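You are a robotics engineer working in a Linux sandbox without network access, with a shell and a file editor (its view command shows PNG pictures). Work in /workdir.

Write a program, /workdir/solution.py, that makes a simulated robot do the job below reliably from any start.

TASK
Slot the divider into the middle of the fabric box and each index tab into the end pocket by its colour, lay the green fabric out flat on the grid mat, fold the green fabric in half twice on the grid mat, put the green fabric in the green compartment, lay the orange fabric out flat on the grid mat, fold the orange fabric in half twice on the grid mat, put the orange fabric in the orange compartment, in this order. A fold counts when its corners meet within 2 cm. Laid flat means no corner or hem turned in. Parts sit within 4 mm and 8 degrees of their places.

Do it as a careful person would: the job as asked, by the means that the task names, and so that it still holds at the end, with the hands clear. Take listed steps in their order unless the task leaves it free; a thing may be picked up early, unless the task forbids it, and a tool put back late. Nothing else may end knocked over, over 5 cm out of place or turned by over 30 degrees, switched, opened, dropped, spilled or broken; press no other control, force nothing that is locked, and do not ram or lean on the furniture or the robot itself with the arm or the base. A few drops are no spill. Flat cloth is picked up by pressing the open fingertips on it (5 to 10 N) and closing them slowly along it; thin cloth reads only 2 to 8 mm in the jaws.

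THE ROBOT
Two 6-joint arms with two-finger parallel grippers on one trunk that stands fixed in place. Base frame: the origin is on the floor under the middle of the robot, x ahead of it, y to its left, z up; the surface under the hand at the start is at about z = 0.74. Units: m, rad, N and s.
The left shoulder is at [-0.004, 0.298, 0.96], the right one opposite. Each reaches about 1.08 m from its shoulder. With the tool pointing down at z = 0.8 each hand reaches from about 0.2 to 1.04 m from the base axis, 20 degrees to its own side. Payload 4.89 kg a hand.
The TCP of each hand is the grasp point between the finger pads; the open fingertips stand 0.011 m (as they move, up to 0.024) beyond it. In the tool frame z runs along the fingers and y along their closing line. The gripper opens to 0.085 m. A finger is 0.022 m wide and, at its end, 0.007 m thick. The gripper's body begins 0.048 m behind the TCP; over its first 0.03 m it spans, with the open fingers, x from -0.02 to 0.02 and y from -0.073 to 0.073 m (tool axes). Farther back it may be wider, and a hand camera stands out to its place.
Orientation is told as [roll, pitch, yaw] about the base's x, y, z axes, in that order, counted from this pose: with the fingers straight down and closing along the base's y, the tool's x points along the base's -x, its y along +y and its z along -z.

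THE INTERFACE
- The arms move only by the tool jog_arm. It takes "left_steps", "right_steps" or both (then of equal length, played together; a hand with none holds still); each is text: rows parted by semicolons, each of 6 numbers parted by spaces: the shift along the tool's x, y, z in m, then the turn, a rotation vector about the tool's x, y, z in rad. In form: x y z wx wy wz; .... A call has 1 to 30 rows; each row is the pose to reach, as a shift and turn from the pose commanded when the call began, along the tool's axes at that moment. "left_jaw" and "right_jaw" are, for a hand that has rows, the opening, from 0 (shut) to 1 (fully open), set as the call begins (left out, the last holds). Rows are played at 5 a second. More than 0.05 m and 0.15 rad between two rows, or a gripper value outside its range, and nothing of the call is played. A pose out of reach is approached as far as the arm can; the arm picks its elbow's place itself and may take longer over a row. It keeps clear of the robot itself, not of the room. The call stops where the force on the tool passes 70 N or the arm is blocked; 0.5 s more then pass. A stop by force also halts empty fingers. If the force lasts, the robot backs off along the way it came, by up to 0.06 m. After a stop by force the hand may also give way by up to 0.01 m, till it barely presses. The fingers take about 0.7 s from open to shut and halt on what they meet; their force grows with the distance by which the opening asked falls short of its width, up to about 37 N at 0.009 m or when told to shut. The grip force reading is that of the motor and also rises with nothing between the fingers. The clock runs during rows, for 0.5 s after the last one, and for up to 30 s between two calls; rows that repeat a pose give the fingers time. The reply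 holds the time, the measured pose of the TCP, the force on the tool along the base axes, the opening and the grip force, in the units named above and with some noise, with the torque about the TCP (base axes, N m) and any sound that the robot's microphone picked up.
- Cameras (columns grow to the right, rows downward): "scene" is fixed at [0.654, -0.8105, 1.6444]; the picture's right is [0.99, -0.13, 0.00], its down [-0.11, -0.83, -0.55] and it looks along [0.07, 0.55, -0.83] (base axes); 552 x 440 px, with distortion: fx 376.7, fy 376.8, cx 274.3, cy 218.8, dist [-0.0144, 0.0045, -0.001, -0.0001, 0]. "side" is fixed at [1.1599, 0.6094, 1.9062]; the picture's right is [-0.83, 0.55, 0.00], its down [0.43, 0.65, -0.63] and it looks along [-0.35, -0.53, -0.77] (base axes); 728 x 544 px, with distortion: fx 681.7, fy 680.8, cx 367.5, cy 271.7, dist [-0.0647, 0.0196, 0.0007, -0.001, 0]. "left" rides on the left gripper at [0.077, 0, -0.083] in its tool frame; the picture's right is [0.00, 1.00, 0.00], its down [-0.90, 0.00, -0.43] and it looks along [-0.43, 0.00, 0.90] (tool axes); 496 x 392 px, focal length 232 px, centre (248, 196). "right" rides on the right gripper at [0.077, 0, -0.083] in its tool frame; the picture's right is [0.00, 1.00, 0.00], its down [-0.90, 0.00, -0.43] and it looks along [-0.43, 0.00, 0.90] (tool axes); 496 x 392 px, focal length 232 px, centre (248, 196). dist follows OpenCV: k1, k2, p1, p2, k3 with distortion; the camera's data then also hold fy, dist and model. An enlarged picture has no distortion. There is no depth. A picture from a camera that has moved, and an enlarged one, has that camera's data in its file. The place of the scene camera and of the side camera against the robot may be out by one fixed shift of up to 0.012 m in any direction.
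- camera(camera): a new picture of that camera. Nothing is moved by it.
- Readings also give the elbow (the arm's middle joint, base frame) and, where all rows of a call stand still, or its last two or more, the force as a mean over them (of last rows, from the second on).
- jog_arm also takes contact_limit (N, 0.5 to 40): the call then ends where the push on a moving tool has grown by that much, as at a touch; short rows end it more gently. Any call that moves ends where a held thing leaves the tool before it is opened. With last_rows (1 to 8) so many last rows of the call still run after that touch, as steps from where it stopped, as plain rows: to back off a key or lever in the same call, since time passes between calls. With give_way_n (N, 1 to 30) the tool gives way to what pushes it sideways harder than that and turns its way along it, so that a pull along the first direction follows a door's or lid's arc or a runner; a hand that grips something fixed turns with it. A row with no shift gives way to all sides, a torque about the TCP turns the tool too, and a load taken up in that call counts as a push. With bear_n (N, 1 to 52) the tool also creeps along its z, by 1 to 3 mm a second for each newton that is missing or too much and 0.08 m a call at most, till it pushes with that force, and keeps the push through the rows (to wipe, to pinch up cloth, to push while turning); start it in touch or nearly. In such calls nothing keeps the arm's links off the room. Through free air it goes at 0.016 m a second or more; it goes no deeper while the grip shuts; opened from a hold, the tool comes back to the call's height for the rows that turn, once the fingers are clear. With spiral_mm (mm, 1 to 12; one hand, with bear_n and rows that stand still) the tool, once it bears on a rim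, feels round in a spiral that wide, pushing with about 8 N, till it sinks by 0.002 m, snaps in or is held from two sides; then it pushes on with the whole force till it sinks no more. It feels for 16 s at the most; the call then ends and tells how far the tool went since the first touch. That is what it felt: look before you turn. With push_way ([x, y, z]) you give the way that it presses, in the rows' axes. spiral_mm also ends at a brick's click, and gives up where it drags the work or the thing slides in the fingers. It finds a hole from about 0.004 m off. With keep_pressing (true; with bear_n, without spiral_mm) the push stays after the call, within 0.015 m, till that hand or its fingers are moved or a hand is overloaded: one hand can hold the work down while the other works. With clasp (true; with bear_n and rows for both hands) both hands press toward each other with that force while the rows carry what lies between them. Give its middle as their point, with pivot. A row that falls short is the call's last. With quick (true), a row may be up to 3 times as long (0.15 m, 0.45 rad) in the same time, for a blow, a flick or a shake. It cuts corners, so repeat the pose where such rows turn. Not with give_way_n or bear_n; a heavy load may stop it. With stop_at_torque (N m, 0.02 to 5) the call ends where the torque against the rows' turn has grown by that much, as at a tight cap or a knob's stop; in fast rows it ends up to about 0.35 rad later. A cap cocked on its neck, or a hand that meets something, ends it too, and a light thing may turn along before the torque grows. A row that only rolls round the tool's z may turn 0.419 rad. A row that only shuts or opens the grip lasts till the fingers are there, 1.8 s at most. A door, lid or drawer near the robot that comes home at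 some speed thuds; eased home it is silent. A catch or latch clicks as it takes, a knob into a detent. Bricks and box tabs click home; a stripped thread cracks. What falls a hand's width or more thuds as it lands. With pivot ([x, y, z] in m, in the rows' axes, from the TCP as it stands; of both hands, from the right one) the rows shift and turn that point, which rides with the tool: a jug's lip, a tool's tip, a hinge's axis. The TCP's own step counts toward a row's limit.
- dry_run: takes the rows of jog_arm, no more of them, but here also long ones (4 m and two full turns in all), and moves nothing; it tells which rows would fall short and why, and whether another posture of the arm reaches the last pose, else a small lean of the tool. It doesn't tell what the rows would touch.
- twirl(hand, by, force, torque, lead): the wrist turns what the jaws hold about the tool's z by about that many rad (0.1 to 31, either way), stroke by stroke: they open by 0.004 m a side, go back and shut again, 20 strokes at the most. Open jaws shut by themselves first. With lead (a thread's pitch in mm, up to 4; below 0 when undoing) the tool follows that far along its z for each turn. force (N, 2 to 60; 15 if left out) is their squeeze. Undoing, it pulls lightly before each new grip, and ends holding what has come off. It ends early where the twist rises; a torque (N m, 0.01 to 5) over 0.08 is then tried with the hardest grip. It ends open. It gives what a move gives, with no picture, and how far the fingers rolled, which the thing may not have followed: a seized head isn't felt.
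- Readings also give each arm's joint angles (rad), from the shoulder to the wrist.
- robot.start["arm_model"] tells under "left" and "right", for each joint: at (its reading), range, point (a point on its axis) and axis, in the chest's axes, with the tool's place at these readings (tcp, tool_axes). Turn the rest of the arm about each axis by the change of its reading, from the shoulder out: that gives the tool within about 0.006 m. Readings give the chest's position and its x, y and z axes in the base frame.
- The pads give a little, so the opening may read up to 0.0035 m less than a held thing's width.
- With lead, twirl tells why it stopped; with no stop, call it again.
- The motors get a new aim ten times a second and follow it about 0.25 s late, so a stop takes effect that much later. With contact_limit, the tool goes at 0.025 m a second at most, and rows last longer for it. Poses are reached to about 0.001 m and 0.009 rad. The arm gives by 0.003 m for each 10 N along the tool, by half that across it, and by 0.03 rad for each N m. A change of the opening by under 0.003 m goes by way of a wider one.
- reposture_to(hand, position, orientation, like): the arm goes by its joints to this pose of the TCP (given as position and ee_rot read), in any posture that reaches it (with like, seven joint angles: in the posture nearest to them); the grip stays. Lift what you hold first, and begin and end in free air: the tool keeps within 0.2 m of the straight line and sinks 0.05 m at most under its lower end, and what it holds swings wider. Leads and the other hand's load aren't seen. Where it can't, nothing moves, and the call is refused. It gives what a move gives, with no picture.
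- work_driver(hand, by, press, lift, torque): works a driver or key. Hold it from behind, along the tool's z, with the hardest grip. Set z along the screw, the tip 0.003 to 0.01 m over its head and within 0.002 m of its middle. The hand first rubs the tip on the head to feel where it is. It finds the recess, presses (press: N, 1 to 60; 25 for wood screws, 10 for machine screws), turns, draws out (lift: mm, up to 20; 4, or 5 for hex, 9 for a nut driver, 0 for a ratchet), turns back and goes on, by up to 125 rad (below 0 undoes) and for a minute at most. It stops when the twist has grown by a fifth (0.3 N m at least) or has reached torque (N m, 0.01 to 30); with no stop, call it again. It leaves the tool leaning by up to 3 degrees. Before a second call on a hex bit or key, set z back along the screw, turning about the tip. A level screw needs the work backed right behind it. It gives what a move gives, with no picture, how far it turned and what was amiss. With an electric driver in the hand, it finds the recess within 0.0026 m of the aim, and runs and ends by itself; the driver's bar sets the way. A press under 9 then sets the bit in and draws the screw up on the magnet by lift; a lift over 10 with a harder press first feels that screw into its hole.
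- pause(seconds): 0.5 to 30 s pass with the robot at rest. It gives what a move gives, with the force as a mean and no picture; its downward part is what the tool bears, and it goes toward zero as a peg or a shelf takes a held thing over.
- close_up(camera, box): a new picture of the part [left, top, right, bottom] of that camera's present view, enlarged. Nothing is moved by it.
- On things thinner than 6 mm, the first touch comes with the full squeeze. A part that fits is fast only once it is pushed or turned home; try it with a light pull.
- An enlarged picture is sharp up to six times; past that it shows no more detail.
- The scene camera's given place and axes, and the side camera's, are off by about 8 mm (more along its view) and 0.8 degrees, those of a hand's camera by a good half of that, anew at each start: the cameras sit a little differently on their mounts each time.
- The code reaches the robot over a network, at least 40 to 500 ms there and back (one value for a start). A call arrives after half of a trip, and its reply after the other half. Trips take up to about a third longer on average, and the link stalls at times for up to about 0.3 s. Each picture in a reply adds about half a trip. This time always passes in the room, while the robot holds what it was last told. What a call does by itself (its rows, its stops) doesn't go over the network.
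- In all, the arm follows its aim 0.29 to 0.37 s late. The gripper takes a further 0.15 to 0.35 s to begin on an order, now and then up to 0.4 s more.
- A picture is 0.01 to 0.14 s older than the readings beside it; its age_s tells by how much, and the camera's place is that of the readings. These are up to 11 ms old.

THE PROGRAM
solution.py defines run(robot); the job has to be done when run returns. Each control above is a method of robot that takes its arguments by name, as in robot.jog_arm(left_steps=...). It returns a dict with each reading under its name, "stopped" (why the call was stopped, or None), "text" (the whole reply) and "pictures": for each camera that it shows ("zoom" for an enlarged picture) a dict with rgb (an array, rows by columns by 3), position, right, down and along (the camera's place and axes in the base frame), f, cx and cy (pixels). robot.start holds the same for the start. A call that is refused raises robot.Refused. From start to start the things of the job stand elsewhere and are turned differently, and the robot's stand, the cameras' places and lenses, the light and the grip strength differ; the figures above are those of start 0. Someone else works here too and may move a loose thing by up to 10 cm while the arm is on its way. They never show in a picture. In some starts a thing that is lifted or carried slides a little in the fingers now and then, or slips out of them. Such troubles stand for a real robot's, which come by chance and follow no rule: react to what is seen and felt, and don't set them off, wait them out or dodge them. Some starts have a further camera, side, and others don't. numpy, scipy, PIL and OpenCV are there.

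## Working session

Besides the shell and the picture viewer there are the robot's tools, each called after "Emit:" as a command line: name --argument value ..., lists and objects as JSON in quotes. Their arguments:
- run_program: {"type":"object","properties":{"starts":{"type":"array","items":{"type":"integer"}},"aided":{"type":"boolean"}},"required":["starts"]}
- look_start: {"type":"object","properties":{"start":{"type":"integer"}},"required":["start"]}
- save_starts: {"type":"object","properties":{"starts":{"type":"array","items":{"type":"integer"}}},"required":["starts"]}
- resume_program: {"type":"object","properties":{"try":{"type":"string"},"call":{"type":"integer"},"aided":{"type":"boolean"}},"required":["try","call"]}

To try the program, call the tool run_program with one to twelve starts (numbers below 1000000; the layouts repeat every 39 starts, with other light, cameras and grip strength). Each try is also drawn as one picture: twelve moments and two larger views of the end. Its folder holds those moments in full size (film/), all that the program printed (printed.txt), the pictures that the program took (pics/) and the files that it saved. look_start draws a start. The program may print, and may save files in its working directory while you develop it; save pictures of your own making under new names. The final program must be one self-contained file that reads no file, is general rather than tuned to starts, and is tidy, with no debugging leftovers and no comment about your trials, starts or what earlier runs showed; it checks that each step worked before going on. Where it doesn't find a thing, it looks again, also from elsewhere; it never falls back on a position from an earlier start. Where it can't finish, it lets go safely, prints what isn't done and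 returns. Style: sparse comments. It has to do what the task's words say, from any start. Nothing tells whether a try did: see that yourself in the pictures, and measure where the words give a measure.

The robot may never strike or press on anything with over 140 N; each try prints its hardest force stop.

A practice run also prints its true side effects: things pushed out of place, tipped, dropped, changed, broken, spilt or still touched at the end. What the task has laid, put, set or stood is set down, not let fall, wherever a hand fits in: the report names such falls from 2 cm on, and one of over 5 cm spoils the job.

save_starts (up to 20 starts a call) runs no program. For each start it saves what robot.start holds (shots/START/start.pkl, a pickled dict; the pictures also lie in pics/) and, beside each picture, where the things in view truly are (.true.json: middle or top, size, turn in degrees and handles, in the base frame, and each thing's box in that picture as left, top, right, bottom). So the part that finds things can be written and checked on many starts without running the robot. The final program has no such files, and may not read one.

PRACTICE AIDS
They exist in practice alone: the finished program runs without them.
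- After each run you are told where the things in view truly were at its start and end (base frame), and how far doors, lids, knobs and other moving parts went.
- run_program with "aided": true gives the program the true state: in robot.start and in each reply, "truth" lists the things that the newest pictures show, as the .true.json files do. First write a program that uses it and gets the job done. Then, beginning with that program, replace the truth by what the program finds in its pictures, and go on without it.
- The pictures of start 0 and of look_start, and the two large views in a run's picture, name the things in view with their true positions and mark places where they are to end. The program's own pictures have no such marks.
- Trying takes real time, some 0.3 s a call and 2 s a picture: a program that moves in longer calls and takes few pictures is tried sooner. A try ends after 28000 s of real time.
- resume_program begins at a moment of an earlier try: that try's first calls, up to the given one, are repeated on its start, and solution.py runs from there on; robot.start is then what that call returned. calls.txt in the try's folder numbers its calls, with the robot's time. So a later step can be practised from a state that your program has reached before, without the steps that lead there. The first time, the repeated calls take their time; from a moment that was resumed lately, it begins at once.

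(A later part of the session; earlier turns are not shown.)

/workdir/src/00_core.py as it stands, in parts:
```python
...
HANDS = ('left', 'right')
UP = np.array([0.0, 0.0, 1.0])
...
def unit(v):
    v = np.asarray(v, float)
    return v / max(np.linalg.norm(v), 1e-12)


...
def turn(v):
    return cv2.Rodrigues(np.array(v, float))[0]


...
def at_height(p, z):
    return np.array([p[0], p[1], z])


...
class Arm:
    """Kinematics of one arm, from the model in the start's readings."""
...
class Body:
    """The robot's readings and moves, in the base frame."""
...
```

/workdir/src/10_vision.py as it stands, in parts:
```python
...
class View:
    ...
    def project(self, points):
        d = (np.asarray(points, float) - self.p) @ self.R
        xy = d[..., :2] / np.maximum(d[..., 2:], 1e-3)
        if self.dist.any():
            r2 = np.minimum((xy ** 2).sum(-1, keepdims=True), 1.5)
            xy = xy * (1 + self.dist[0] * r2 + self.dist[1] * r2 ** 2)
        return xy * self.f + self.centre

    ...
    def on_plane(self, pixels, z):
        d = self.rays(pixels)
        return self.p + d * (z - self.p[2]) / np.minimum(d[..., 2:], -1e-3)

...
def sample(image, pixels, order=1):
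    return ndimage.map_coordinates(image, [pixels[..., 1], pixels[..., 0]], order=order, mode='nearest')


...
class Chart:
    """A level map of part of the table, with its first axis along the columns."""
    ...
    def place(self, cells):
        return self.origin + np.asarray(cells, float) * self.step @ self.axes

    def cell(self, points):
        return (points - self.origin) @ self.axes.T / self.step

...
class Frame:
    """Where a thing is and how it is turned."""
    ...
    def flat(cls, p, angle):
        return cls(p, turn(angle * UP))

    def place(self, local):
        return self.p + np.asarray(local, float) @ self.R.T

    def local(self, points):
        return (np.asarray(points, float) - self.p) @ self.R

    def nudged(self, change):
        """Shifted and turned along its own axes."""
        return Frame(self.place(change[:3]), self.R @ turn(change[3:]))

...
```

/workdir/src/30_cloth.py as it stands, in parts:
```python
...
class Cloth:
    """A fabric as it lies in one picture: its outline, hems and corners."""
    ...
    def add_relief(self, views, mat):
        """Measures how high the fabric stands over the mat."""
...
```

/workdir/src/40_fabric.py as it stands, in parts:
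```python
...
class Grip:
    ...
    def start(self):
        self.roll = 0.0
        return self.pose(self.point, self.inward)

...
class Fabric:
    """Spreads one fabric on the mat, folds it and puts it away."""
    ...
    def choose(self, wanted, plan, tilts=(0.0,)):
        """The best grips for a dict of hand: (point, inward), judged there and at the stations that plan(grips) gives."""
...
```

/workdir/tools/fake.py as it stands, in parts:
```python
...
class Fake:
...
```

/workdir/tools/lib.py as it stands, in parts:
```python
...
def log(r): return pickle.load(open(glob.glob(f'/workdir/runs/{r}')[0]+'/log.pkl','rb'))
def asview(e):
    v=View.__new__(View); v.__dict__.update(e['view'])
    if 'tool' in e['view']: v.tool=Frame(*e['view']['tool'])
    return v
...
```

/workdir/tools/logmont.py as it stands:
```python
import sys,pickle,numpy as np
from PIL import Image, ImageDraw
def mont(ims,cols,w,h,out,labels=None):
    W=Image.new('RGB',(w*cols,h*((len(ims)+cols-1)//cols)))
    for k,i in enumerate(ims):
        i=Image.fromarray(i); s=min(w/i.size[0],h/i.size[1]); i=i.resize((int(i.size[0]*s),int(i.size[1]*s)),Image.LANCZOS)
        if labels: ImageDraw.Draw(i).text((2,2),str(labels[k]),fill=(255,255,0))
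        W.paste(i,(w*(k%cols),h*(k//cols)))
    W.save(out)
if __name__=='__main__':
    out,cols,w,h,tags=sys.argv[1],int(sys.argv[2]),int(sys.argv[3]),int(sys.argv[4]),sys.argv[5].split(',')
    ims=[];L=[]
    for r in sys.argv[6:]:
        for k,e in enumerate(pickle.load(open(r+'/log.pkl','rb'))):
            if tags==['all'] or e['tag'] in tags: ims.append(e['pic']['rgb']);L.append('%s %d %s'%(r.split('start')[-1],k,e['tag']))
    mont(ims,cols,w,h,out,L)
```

View /workdir/view/a.png

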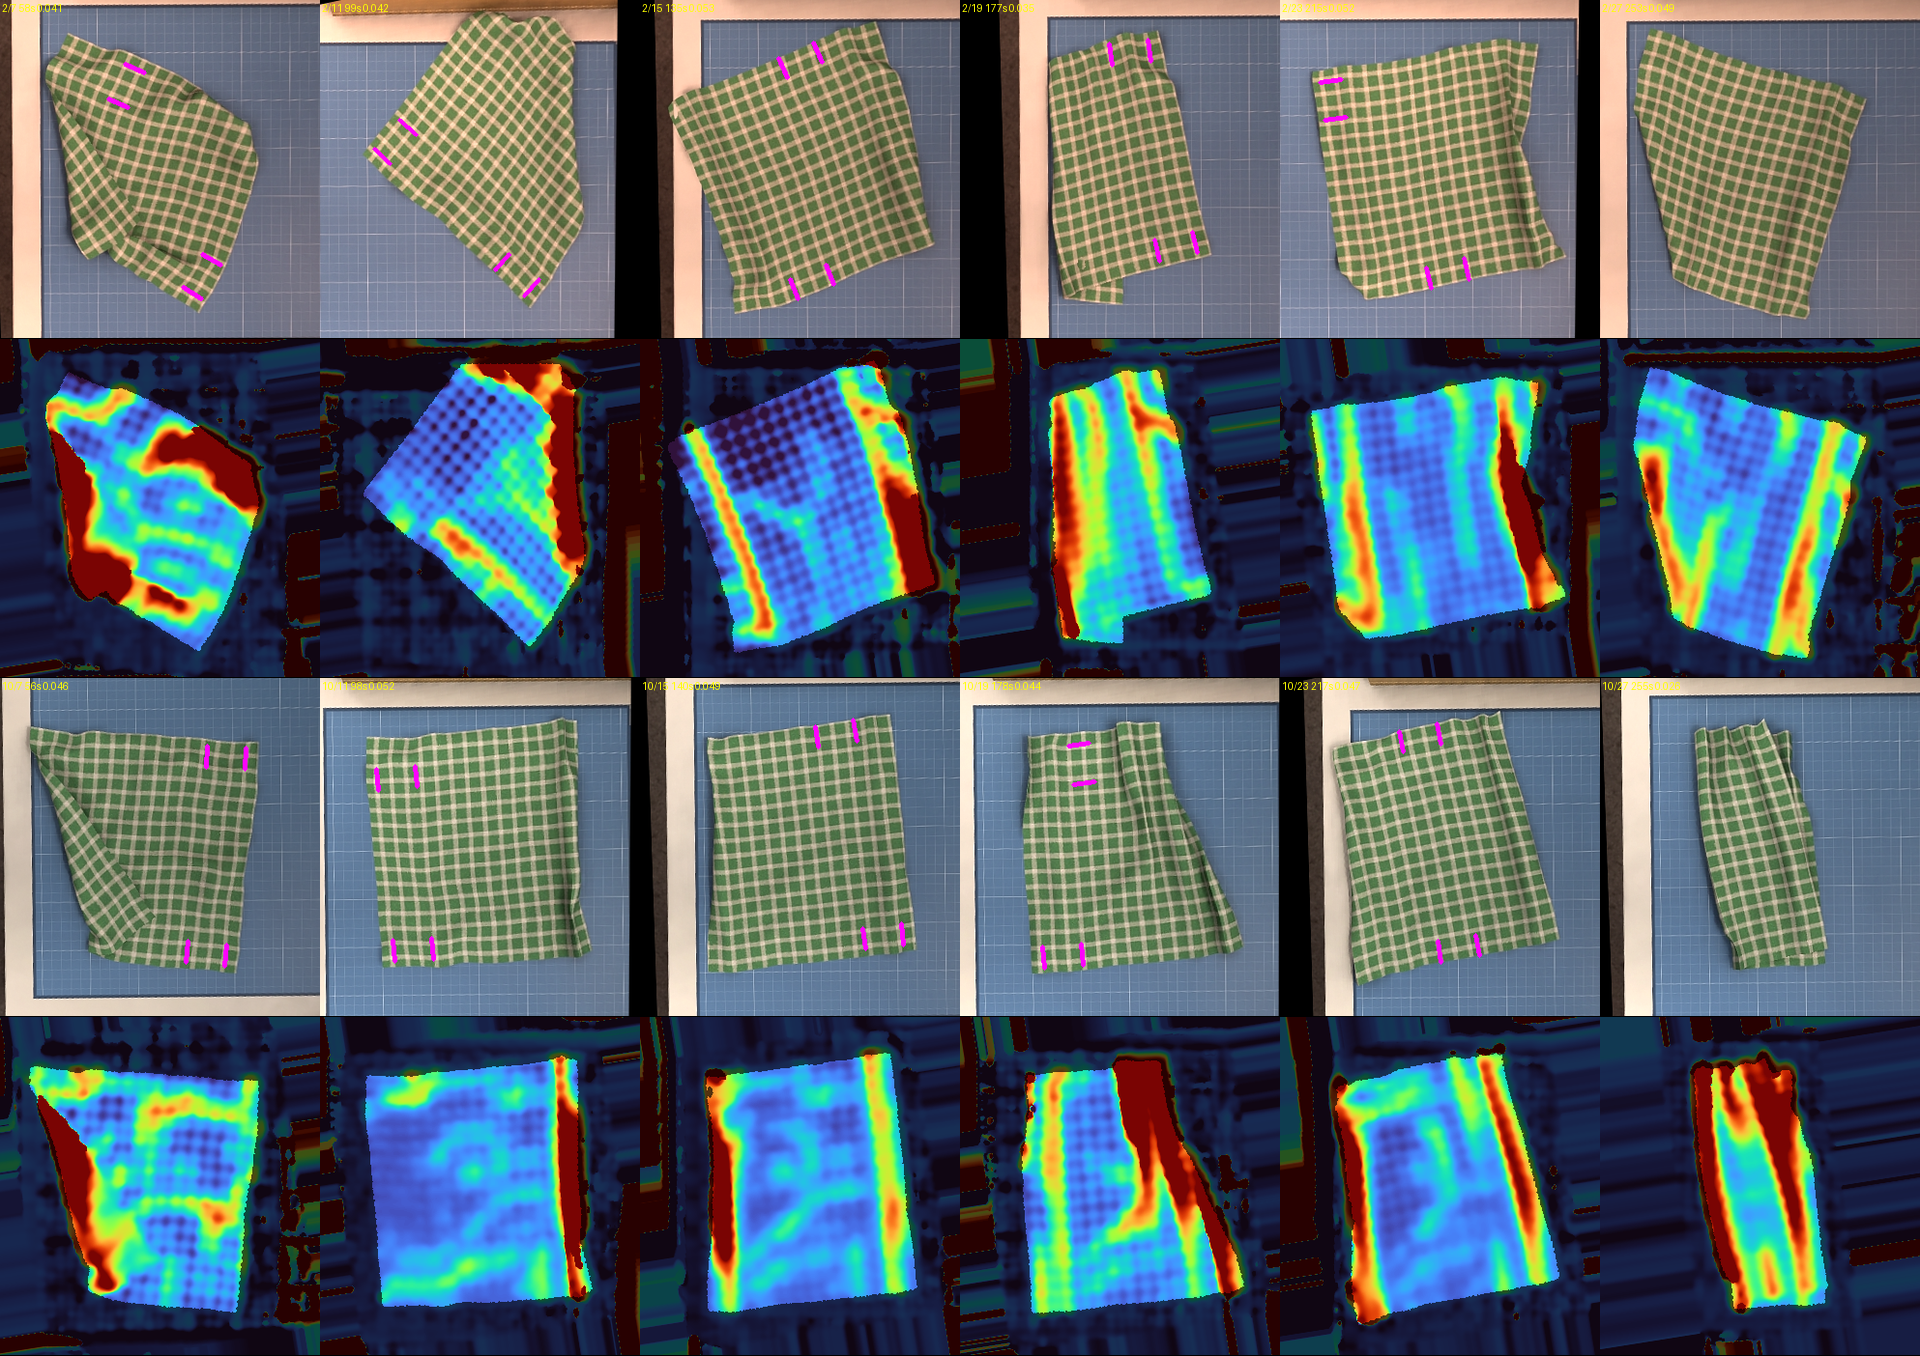

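```bash
cd /workdir && cat > tools/pics.py <<'E'
from lib import *
# pics.py run out cols size start:index ...
run,out,cols,size=sys.argv[1],sys.argv[2],int(sys.argv[3]),int(sys.argv[4]); ims=[];L=[];lg={}
for a in sys.argv[5:]:
    s,ks=a.split(':'); lg=log(f'{run}_start{s}')
    for k in ks.split(','):
        im=lg[int(k)]['pic']['rgb']; ims.append(np.clip(im*(185/max(np.percentile(im,90),60)),0,255).astype(np.uint8)); L.append(f'{s}:{k} '+lg[int(k)]['tag'])
mont(ims,cols,size,int(size*.85),out,L)
E
python3 tools/pics.py 013 view/a.png 3 640 10:12,13,14,16,17,18
```

```text
(no output)
```

View /workdir/view/a.png

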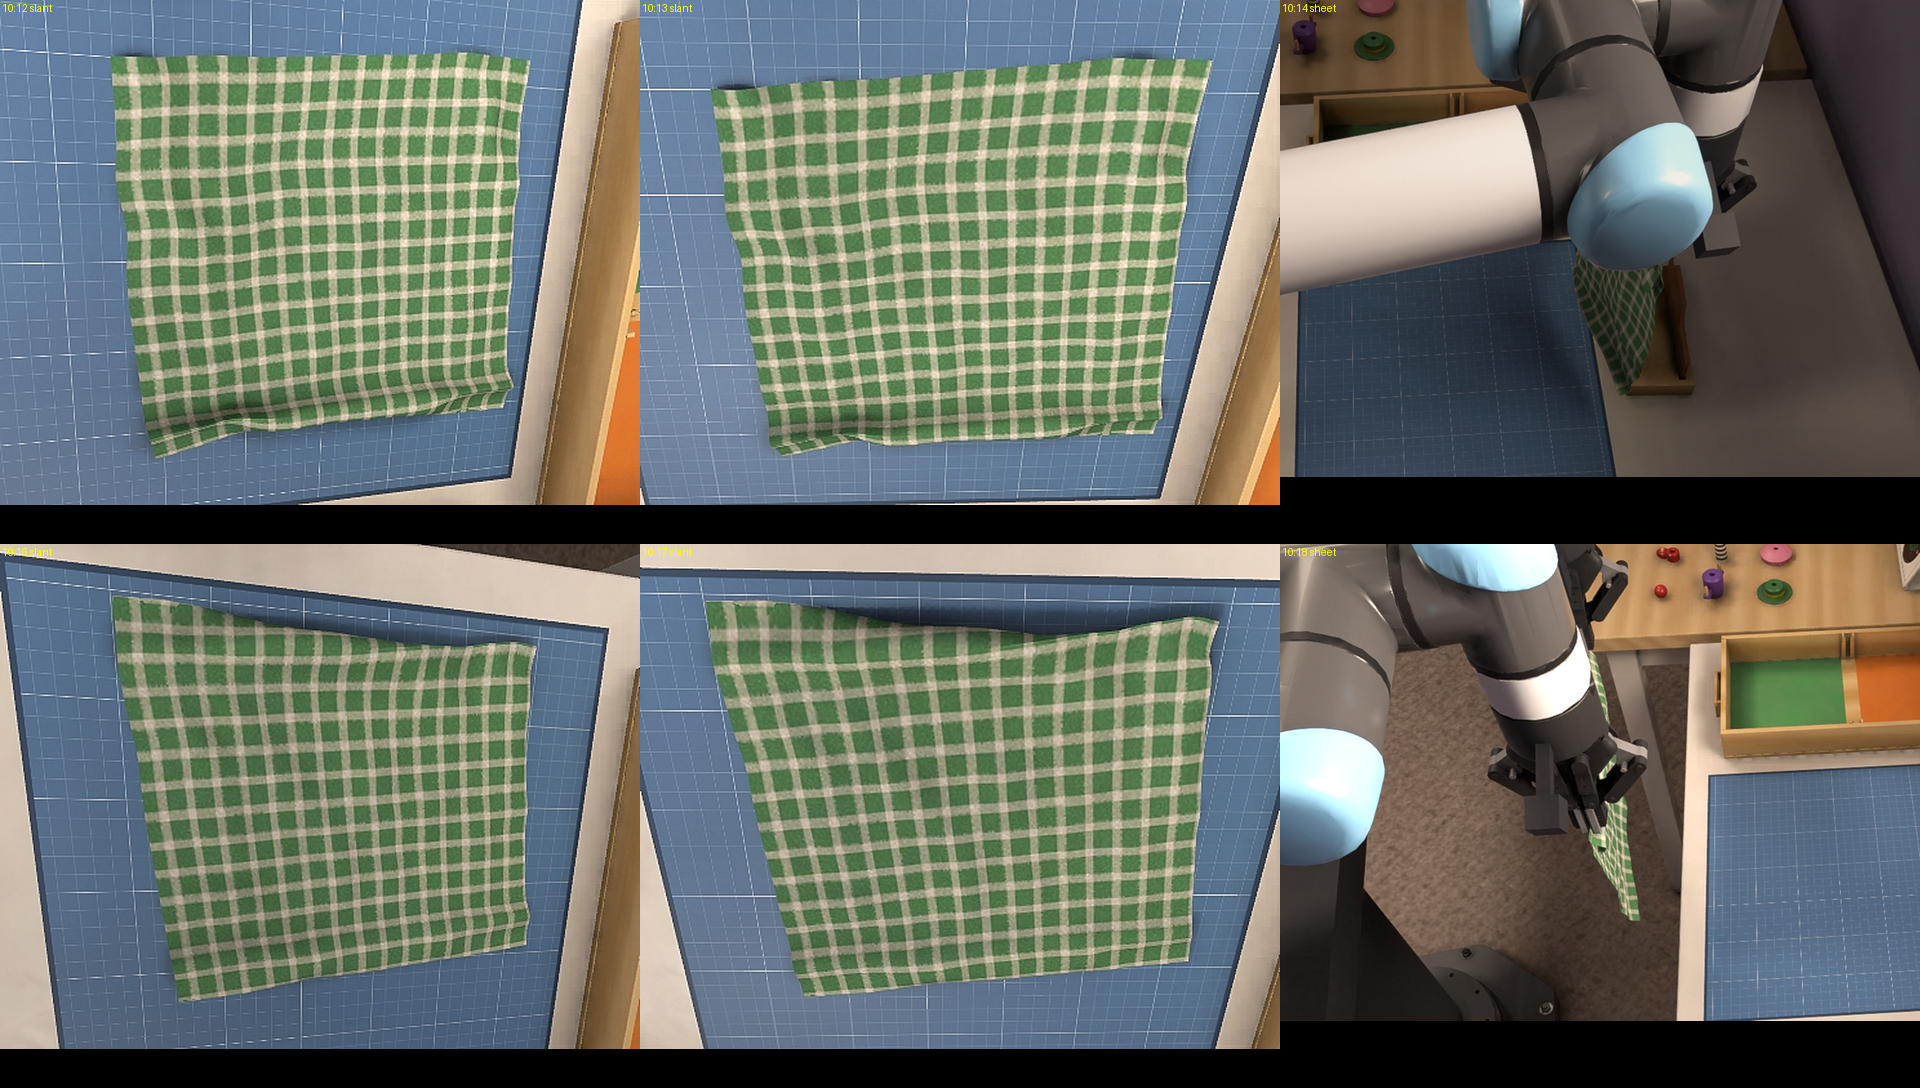

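```bash
cd /workdir && python3 tools/seq2.py 013 384 view/a.png f 6 8 4 && python3 tools/seq2.py 013 384 view/b.png f 3 7 11
```

```text
(no output)
```

View /workdir/view/a.png

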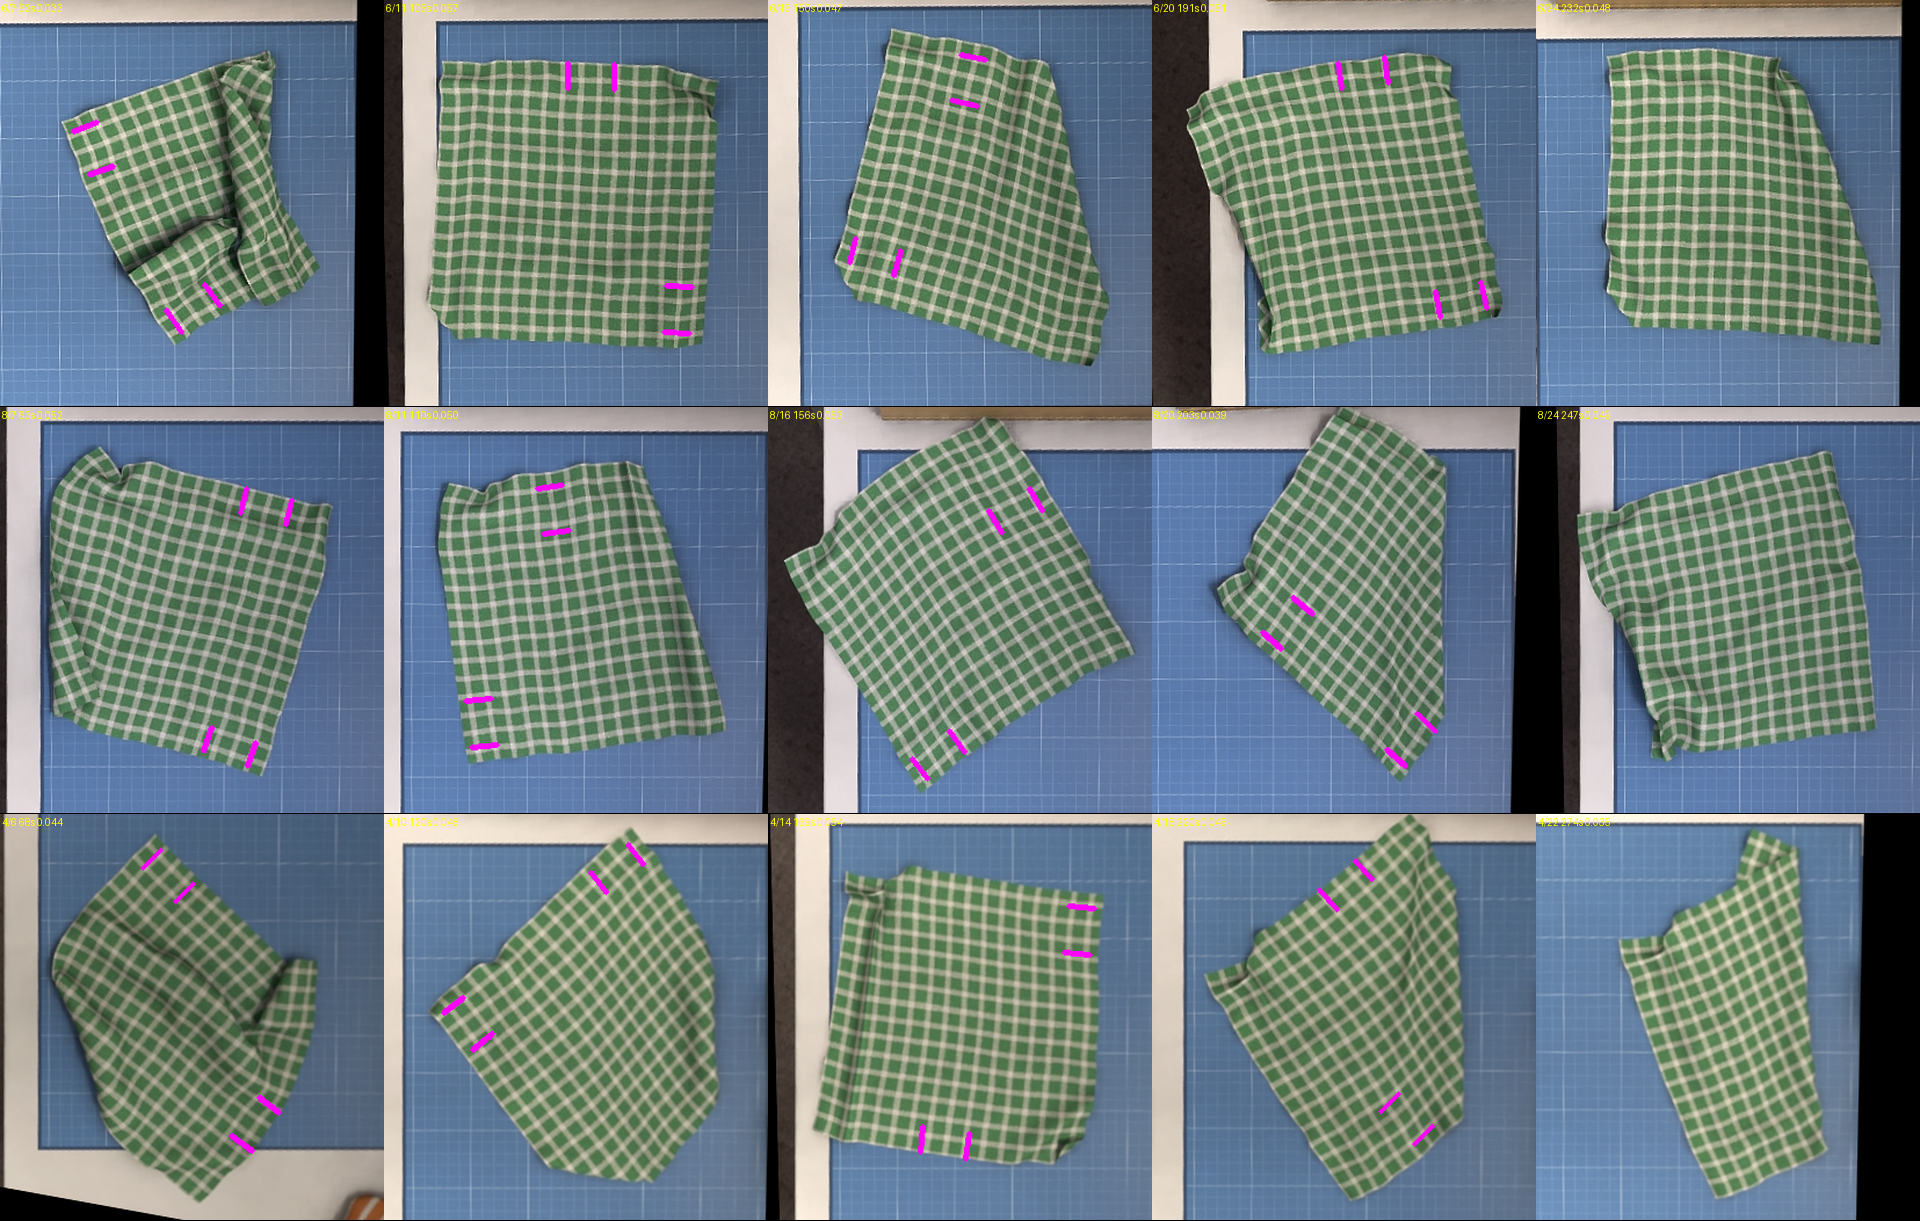

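View /workdir/view/b.png

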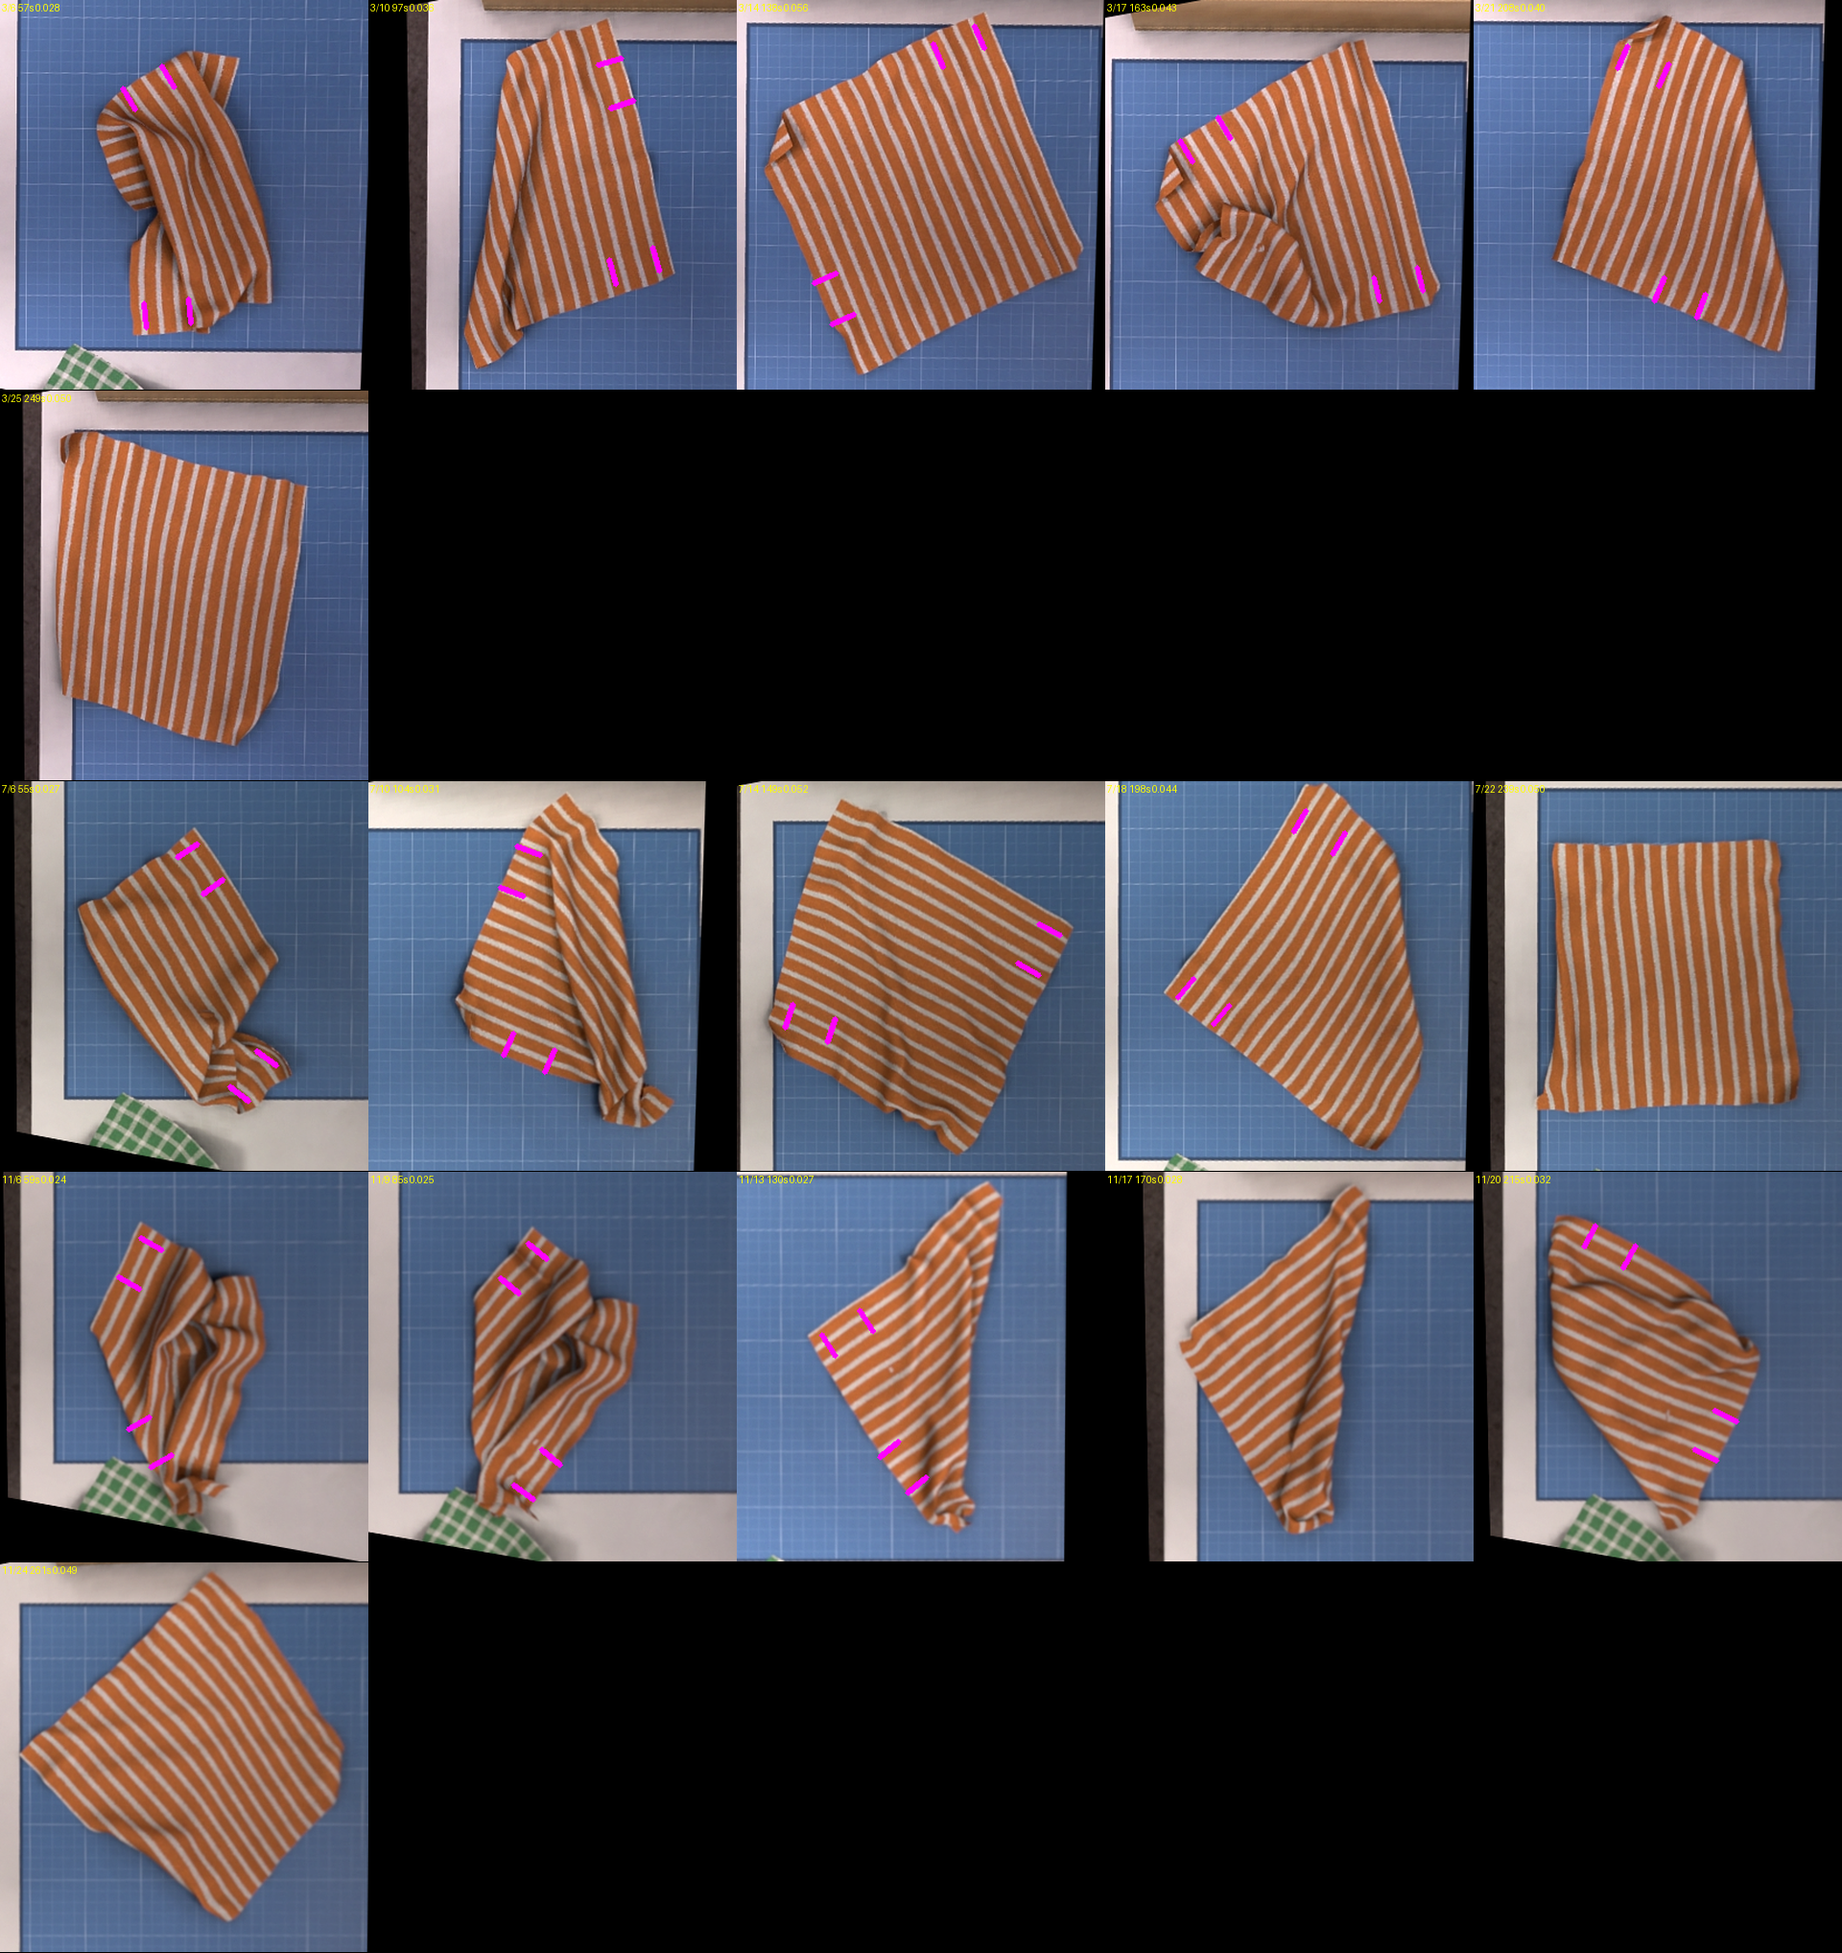

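```bash
cd /workdir && cat > tools/crop.py <<'E'
from lib import *
# crop.py run out half start:index:fx:fy (fractions in the seq2 tile)
run,out,half=sys.argv[1],sys.argv[2],float(sys.argv[3]); ims=[];L=[]
MT=Frame.flat([.725,-.226,.74],np.radians(-9))
for a in sys.argv[4:]:
    s,k,fx,fy=a.split(':'); lg=log(f'{run}_start{s}'); k=int(k); vs=[asview(e) for e in lg[k:k+3]]; v=vs[0]
    c=Cloth(v,lg[k].get('colour') or ['green','orange'][int(s)%2],v.on_plane(v.size/2,.742),free=lambda p:MT.local(p)[...,1]<.19)
    ch=Chart(at_height((c.edge.min(0)+c.edge.max(0))/2,.742),(.165,.175),.001,np.radians(-9))
    p=ch.place([float(fx)*330,(1-float(fy))*350]); z=Chart(p,(half,half),half/120,np.radians(-9))
    for w in vs:
        im=cv2.remap(w.rgb,w.project(z.points).astype(np.float32),None,cv2.INTER_CUBIC)[::-1]; ims.append(np.clip(im*(190/np.percentile(im,92)),0,255).astype(np.uint8)); L.append(f'{s}:{k}')
    c.add_relief(vs,MT); h=sample(c.height,c.map.cell(z.points)); ims.append(cv2.applyColorMap(np.clip((h+.001)/.016*255,0,255).astype(np.uint8),cv2.COLORMAP_TURBO)[::-1,:,::-1].copy()); L.append('')
mont(ims,8,240,240,out,L)
E
python3 tools/crop.py 013 view/a.png 0.04 6:11:.17:.77 6:11:.82:.24 6:15:.24:.66 6:24:.23:.75 4:14:.27:.2 4:18:.22:.38 8:7:.28:.16 8:11:.23:.23 3:14:.13:.37 3:25:.2:.15
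```

```text
(no output)
```

View /workdir/view/a.png

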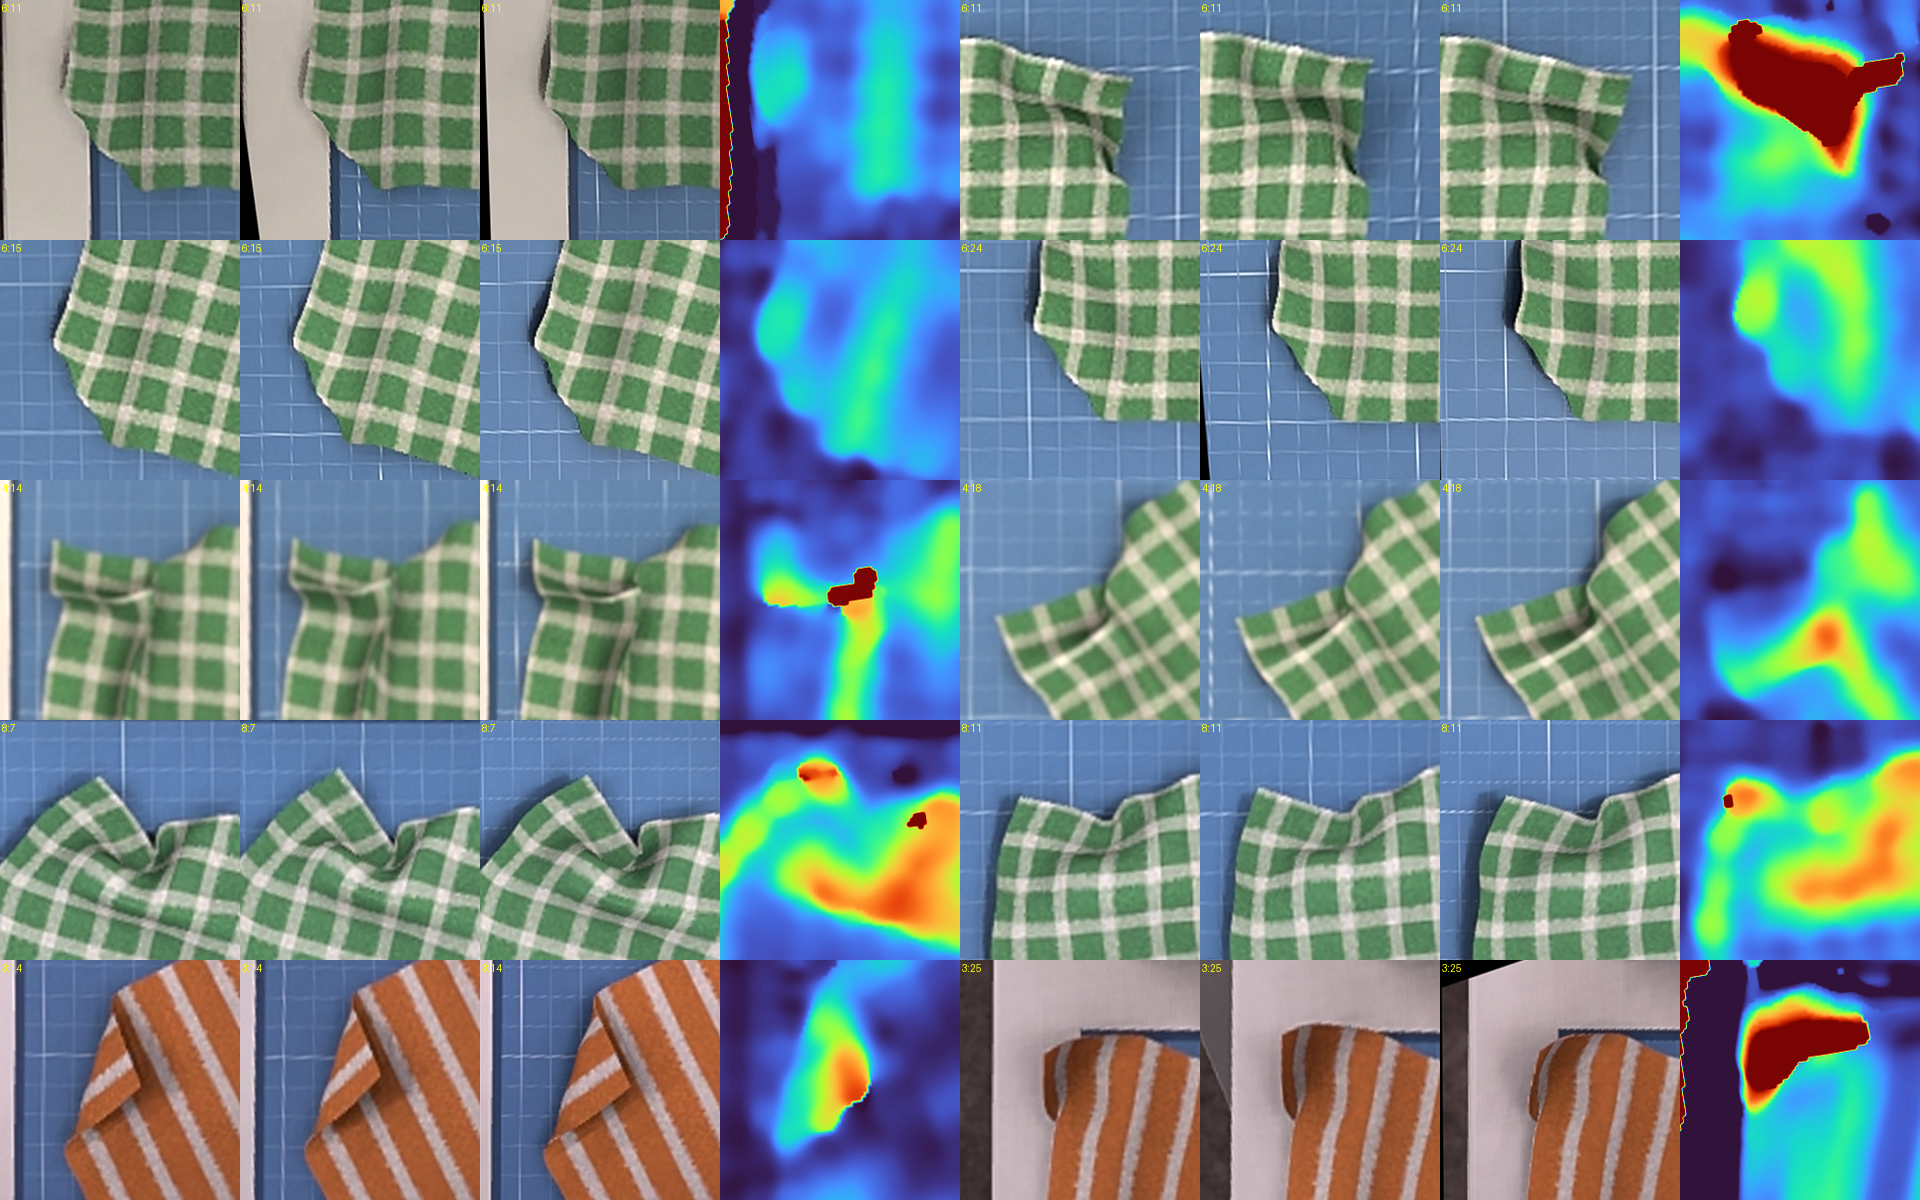

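```bash
cd /workdir && cat > /tmp/t3.py <<'E'
import sys; sys.path.insert(0,'/workdir/tools')
from fake import *
f=Fake(0); b=Body(f); M=Frame.flat([.725,-.226,.74],np.radians(-9))
class C:
    body=b; eyes=None; mat=M
    def clear(s,p,R):
        c=M.local(p+Arm.HAND[:,:3]@R.T); r=Arm.HAND[:,3]
        return not ((c[:,1]+r>0.19)&(c[:,2]-r<0.06)).any()
F=Fabric(C(),'green')
for cen in ([-.025,0.0,.12],[-.025,0,-.15]):
  S=M.nudged([cen[0],cen[1],0,0,0,cen[2]]); print(cen)
  T=[((a*.125,b_*.125),(a,b_)) for a in(1,-1) for b_ in(1,-1)]+[((a*.125,s),(a,0)) for a in(1,-1) for s in(-.09,-.03,.03,.09)]+[((s,a*.125),(0,a)) for a in(1,-1) for s in(-.09,-.03,.03,.09)]
  for d,n in T:
    D=S.place([*d,0]); N=S.R@unit([*n,0]); res=[]
    for tilt in (0,.2,.38):
      best=None
      for dev in (0,.25,-.25,.5,-.5,.75,-.75):
        w=turn(dev*UP)@N
        L=max(l for l in np.arange(0,.36,.01) if l==0 or np.abs(S.local(D-l*w)).max()<.112)
        for l in (L,L-.04,L-.08):
          if l<.17 or best: continue
          P=D-l*w
          for wiper,pin in (HANDS,HANDS[::-1]):
            for cl in (w,np.cross(UP,w)):
              g=F.choose({wiper:(D-.055*w,cl),pin:(P,np.cross(UP,w))},lambda _:[{wiper:(D+.03*w,cl),pin:(P,np.cross(UP,w))}],(tilt,))
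              if g and not best: best=(dev,wiper[0],round(l,2),[round(float(np.arccos(-x.start()[1][2,2])),2) for x in g.values()])
      res.append(best)
    print(d,n,res)
E
python3 /tmp/t3.py | sed 's/np.float64//g'
```

```text
[-0.025, 0.0, 0.12]
(0.125, 0.125) (1, 1) [None, None, None]
(0.125, -0.125) (1, -1) [(0, 'r', (0.33), [0.0, 0.0]), (0, 'r', (0.33), [0.2, 0.2]), (0, 'r', (0.33), [0.38, 0.38])]
(-0.125, 0.125) (-1, 1) [(0, 'l', (0.33), [0.0, 0.0]), (0, 'l', (0.33), [0.2, 0.2]), (0, 'l', (0.33), [0.38, 0.38])]
(-0.125, -0.125) (-1, -1) [(0.25, 'r', (0.27), [0.0, 0.0]), (0.25, 'r', (0.27), [0.2, 0.2]), (0.25, 'r', (0.23), [0.38, 0.38])]
(0.125, -0.09) (1, 0) [(-0.5, 'r', (0.27), [0.0, 0.0]), (0, 'r', (0.23), [0.2, 0.2]), (0, 'r', (0.23), [0.38, 0.38])]
(0.125, -0.03) (1, 0) [(-0.5, 'r', (0.27), [0.0, 0.0]), (0, 'r', (0.23), [0.2, 0.2]), (0, 'r', (0.23), [0.38, 0.38])]
(0.125, 0.03) (1, 0) [None, (0, 'r', (0.23), [0.2, 0.2]), (0, 'r', (0.23), [0.38, 0.38])]
(0.125, 0.09) (1, 0) [(0.75, 'l', (0.29), [0.25, 0.0]), (0, 'r', (0.23), [0.2, 0.2]), (0, 'r', (0.23), [0.38, 0.38])]
(-0.125, -0.09) (-1, 0) [(0.75, 'r', (0.29), [0.0, 0.16]), (0, 'l', (0.23), [0.2, 0.2]), (0, 'l', (0.23), [0.38, 0.38])]
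(-0.125, -0.03) (-1, 0) [(0.75, 'r', (0.2), [0.0, 0.0]), (0, 'l', (0.23), [0.2, 0.2]), (0, 'l', (0.23), [0.38, 0.38])]
(-0.125, 0.03) (-1, 0) [None, (0, 'l', (0.23), [0.2, 0.2]), (0, 'l', (0.23), [0.38, 0.38])]
(-0.125, 0.09) (-1, 0) [(-0.5, 'l', (0.27), [0.0, 0.0]), (0, 'l', (0.23), [0.2, 0.2]), (0, 'l', (0.23), [0.38, 0.38])]
(-0.09, 0.125) (0, 1) [(0, 'l', (0.23), [0.0, 0.0]), (0, 'l', (0.23), [0.2, 0.2]), (0.5, 'l', (0.23), [0.38, 0.38])]
(-0.03, 0.125) (0, 1) [(0, 'l', (0.23), [0.0, 0.0]), (0, 'l', (0.23), [0.2, 0.2]), (-0.5, 'l', (0.17), [0.3, 0.38])]
(0.03, 0.125) (0, 1) [(0, 'l', (0.23), [0.0, 0.0]), (0, 'l', (0.23), [0.2, 0.2]), None]
(0.09, 0.125) (0, 1) [(0, 'l', (0.23), [0.25, 0.0]), (0, 'l', (0.23), [0.28, 0.2]), None]
(-0.09, -0.125) (0, -1) [(0, 'r', (0.23), [0.0, 0.0]), (0, 'r', (0.23), [0.2, 0.2]), (0, 'r', (0.23), [0.38, 0.38])]
(-0.03, -0.125) (0, -1) [(0, 'r', (0.23), [0.0, 0.0]), (0, 'r', (0.23), [0.2, 0.2]), (0, 'r', (0.19), [0.38, 0.38])]
(0.03, -0.125) (0, -1) [(0, 'r', (0.23), [0.0, 0.0]), (0, 'r', (0.23), [0.2, 0.2]), (0, 'r', (0.19), [0.38, 0.38])]
(0.09, -0.125) (0, -1) [(0, 'r', (0.23), [0.0, 0.08]), (0, 'r', (0.23), [0.2, 0.2]), (0, 'r', (0.19), [0.38, 0.38])]
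[-0.025, 0, -0.15]
(0.125, 0.125) (1, 1) [(0.5, 'l', (0.24), [0.35, 0.0]), (-0.25, 'r', (0.27), [0.2, 0.2]), (-0.25, 'r', (0.27), [0.38, 0.38])]
(0.125, -0.125) (1, -1) [(0, 'r', (0.33), [0.0, 0.0]), (0, 'r', (0.33), [0.2, 0.2]), (0, 'r', (0.29), [0.38, 0.38])]
(-0.125, 0.125) (-1, 1) [None, (0.5, 'l', (0.24), [0.2, 0.2]), None]
(-0.125, -0.125) (-1, -1) [(0.25, 'r', (0.27), [0.0, 0.0]), (0.25, 'r', (0.27), [0.2, 0.2]), (0, 'l', (0.29), [0.38, 0.38])]
(0.125, -0.09) (1, 0) [(-0.5, 'r', (0.27), [0.0, 0.0]), (0, 'r', (0.23), [0.2, 0.2]), (0, 'r', (0.23), [0.38, 0.38])]
(0.125, -0.03) (1, 0) [(-0.5, 'r', (0.27), [0.0, 0.0]), (0, 'r', (0.23), [0.2, 0.2]), (0, 'r', (0.23), [0.38, 0.38])]
(0.125, 0.03) (1, 0) [None, (0, 'r', (0.23), [0.2, 0.2]), (0, 'r', (0.23), [0.38, 0.38])]
(0.125, 0.09) (1, 0) [None, (0, 'r', (0.23), [0.2, 0.2]), (0, 'r', (0.23), [0.38, 0.38])]
(-0.125, -0.09) (-1, 0) [None, (0, 'l', (0.23), [0.2, 0.2]), (0, 'l', (0.23), [0.03, 0.38])]
(-0.125, -0.03) (-1, 0) [None, (0, 'l', (0.23), [0.2, 0.2]), (0, 'l', (0.23), [0.38, 0.38])]
(-0.125, 0.03) (-1, 0) [(-0.5, 'l', (0.27), [0.0, 0.0]), (0, 'l', (0.23), [0.2, 0.2]), (0, 'l', (0.23), [0.38, 0.38])]
(-0.125, 0.09) (-1, 0) [(-0.5, 'l', (0.27), [0.0, 0.0]), (0, 'l', (0.23), [0.2, 0.2]), (0, 'l', (0.23), [0.38, 0.38])]
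(-0.09, 0.125) (0, 1) [(0, 'l', (0.23), [0.0, 0.0]), (0.25, 'l', (0.24), [0.2, 0.2]), None]
(-0.03, 0.125) (0, 1) [(0, 'l', (0.23), [0.0, 0.0]), (0, 'l', (0.23), [0.2, 0.2]), None]
(0.03, 0.125) (0, 1) [(0, 'l', (0.23), [0.08, 0.0]), (0, 'l', (0.23), [0.2, 0.2]), (-0.5, 'l', (0.27), [0.03, 0.38])]
(0.09, 0.125) (0, 1) [(0, 'l', (0.23), [0.35, 0.0]), (-0.25, 'l', (0.2), [0.2, 0.2]), None]
(-0.09, -0.125) (0, -1) [(0, 'r', (0.23), [0.0, 0.0]), (0, 'r', (0.23), [0.2, 0.2]), (0, 'r', (0.19), [0.38, 0.38])]
(-0.03, -0.125) (0, -1) [(0, 'r', (0.23), [0.0, 0.0]), (0, 'r', (0.23), [0.2, 0.2]), (0, 'r', (0.19), [0.38, 0.38])]
(0.03, -0.125) (0, -1) [(0, 'r', (0.23), [0.0, 0.0]), (0, 'r', (0.23), [0.2, 0.2]), (0, 'r', (0.19), [0.38, 0.38])]
(0.09, -0.125) (0, -1) [(0.25, 'r', (0.24), [0.0, 0.0]), (0.25, 'r', (0.24), [0.2, 0.2]), (0.25, 'r', (0.2), [0.38, 0.38])]
```

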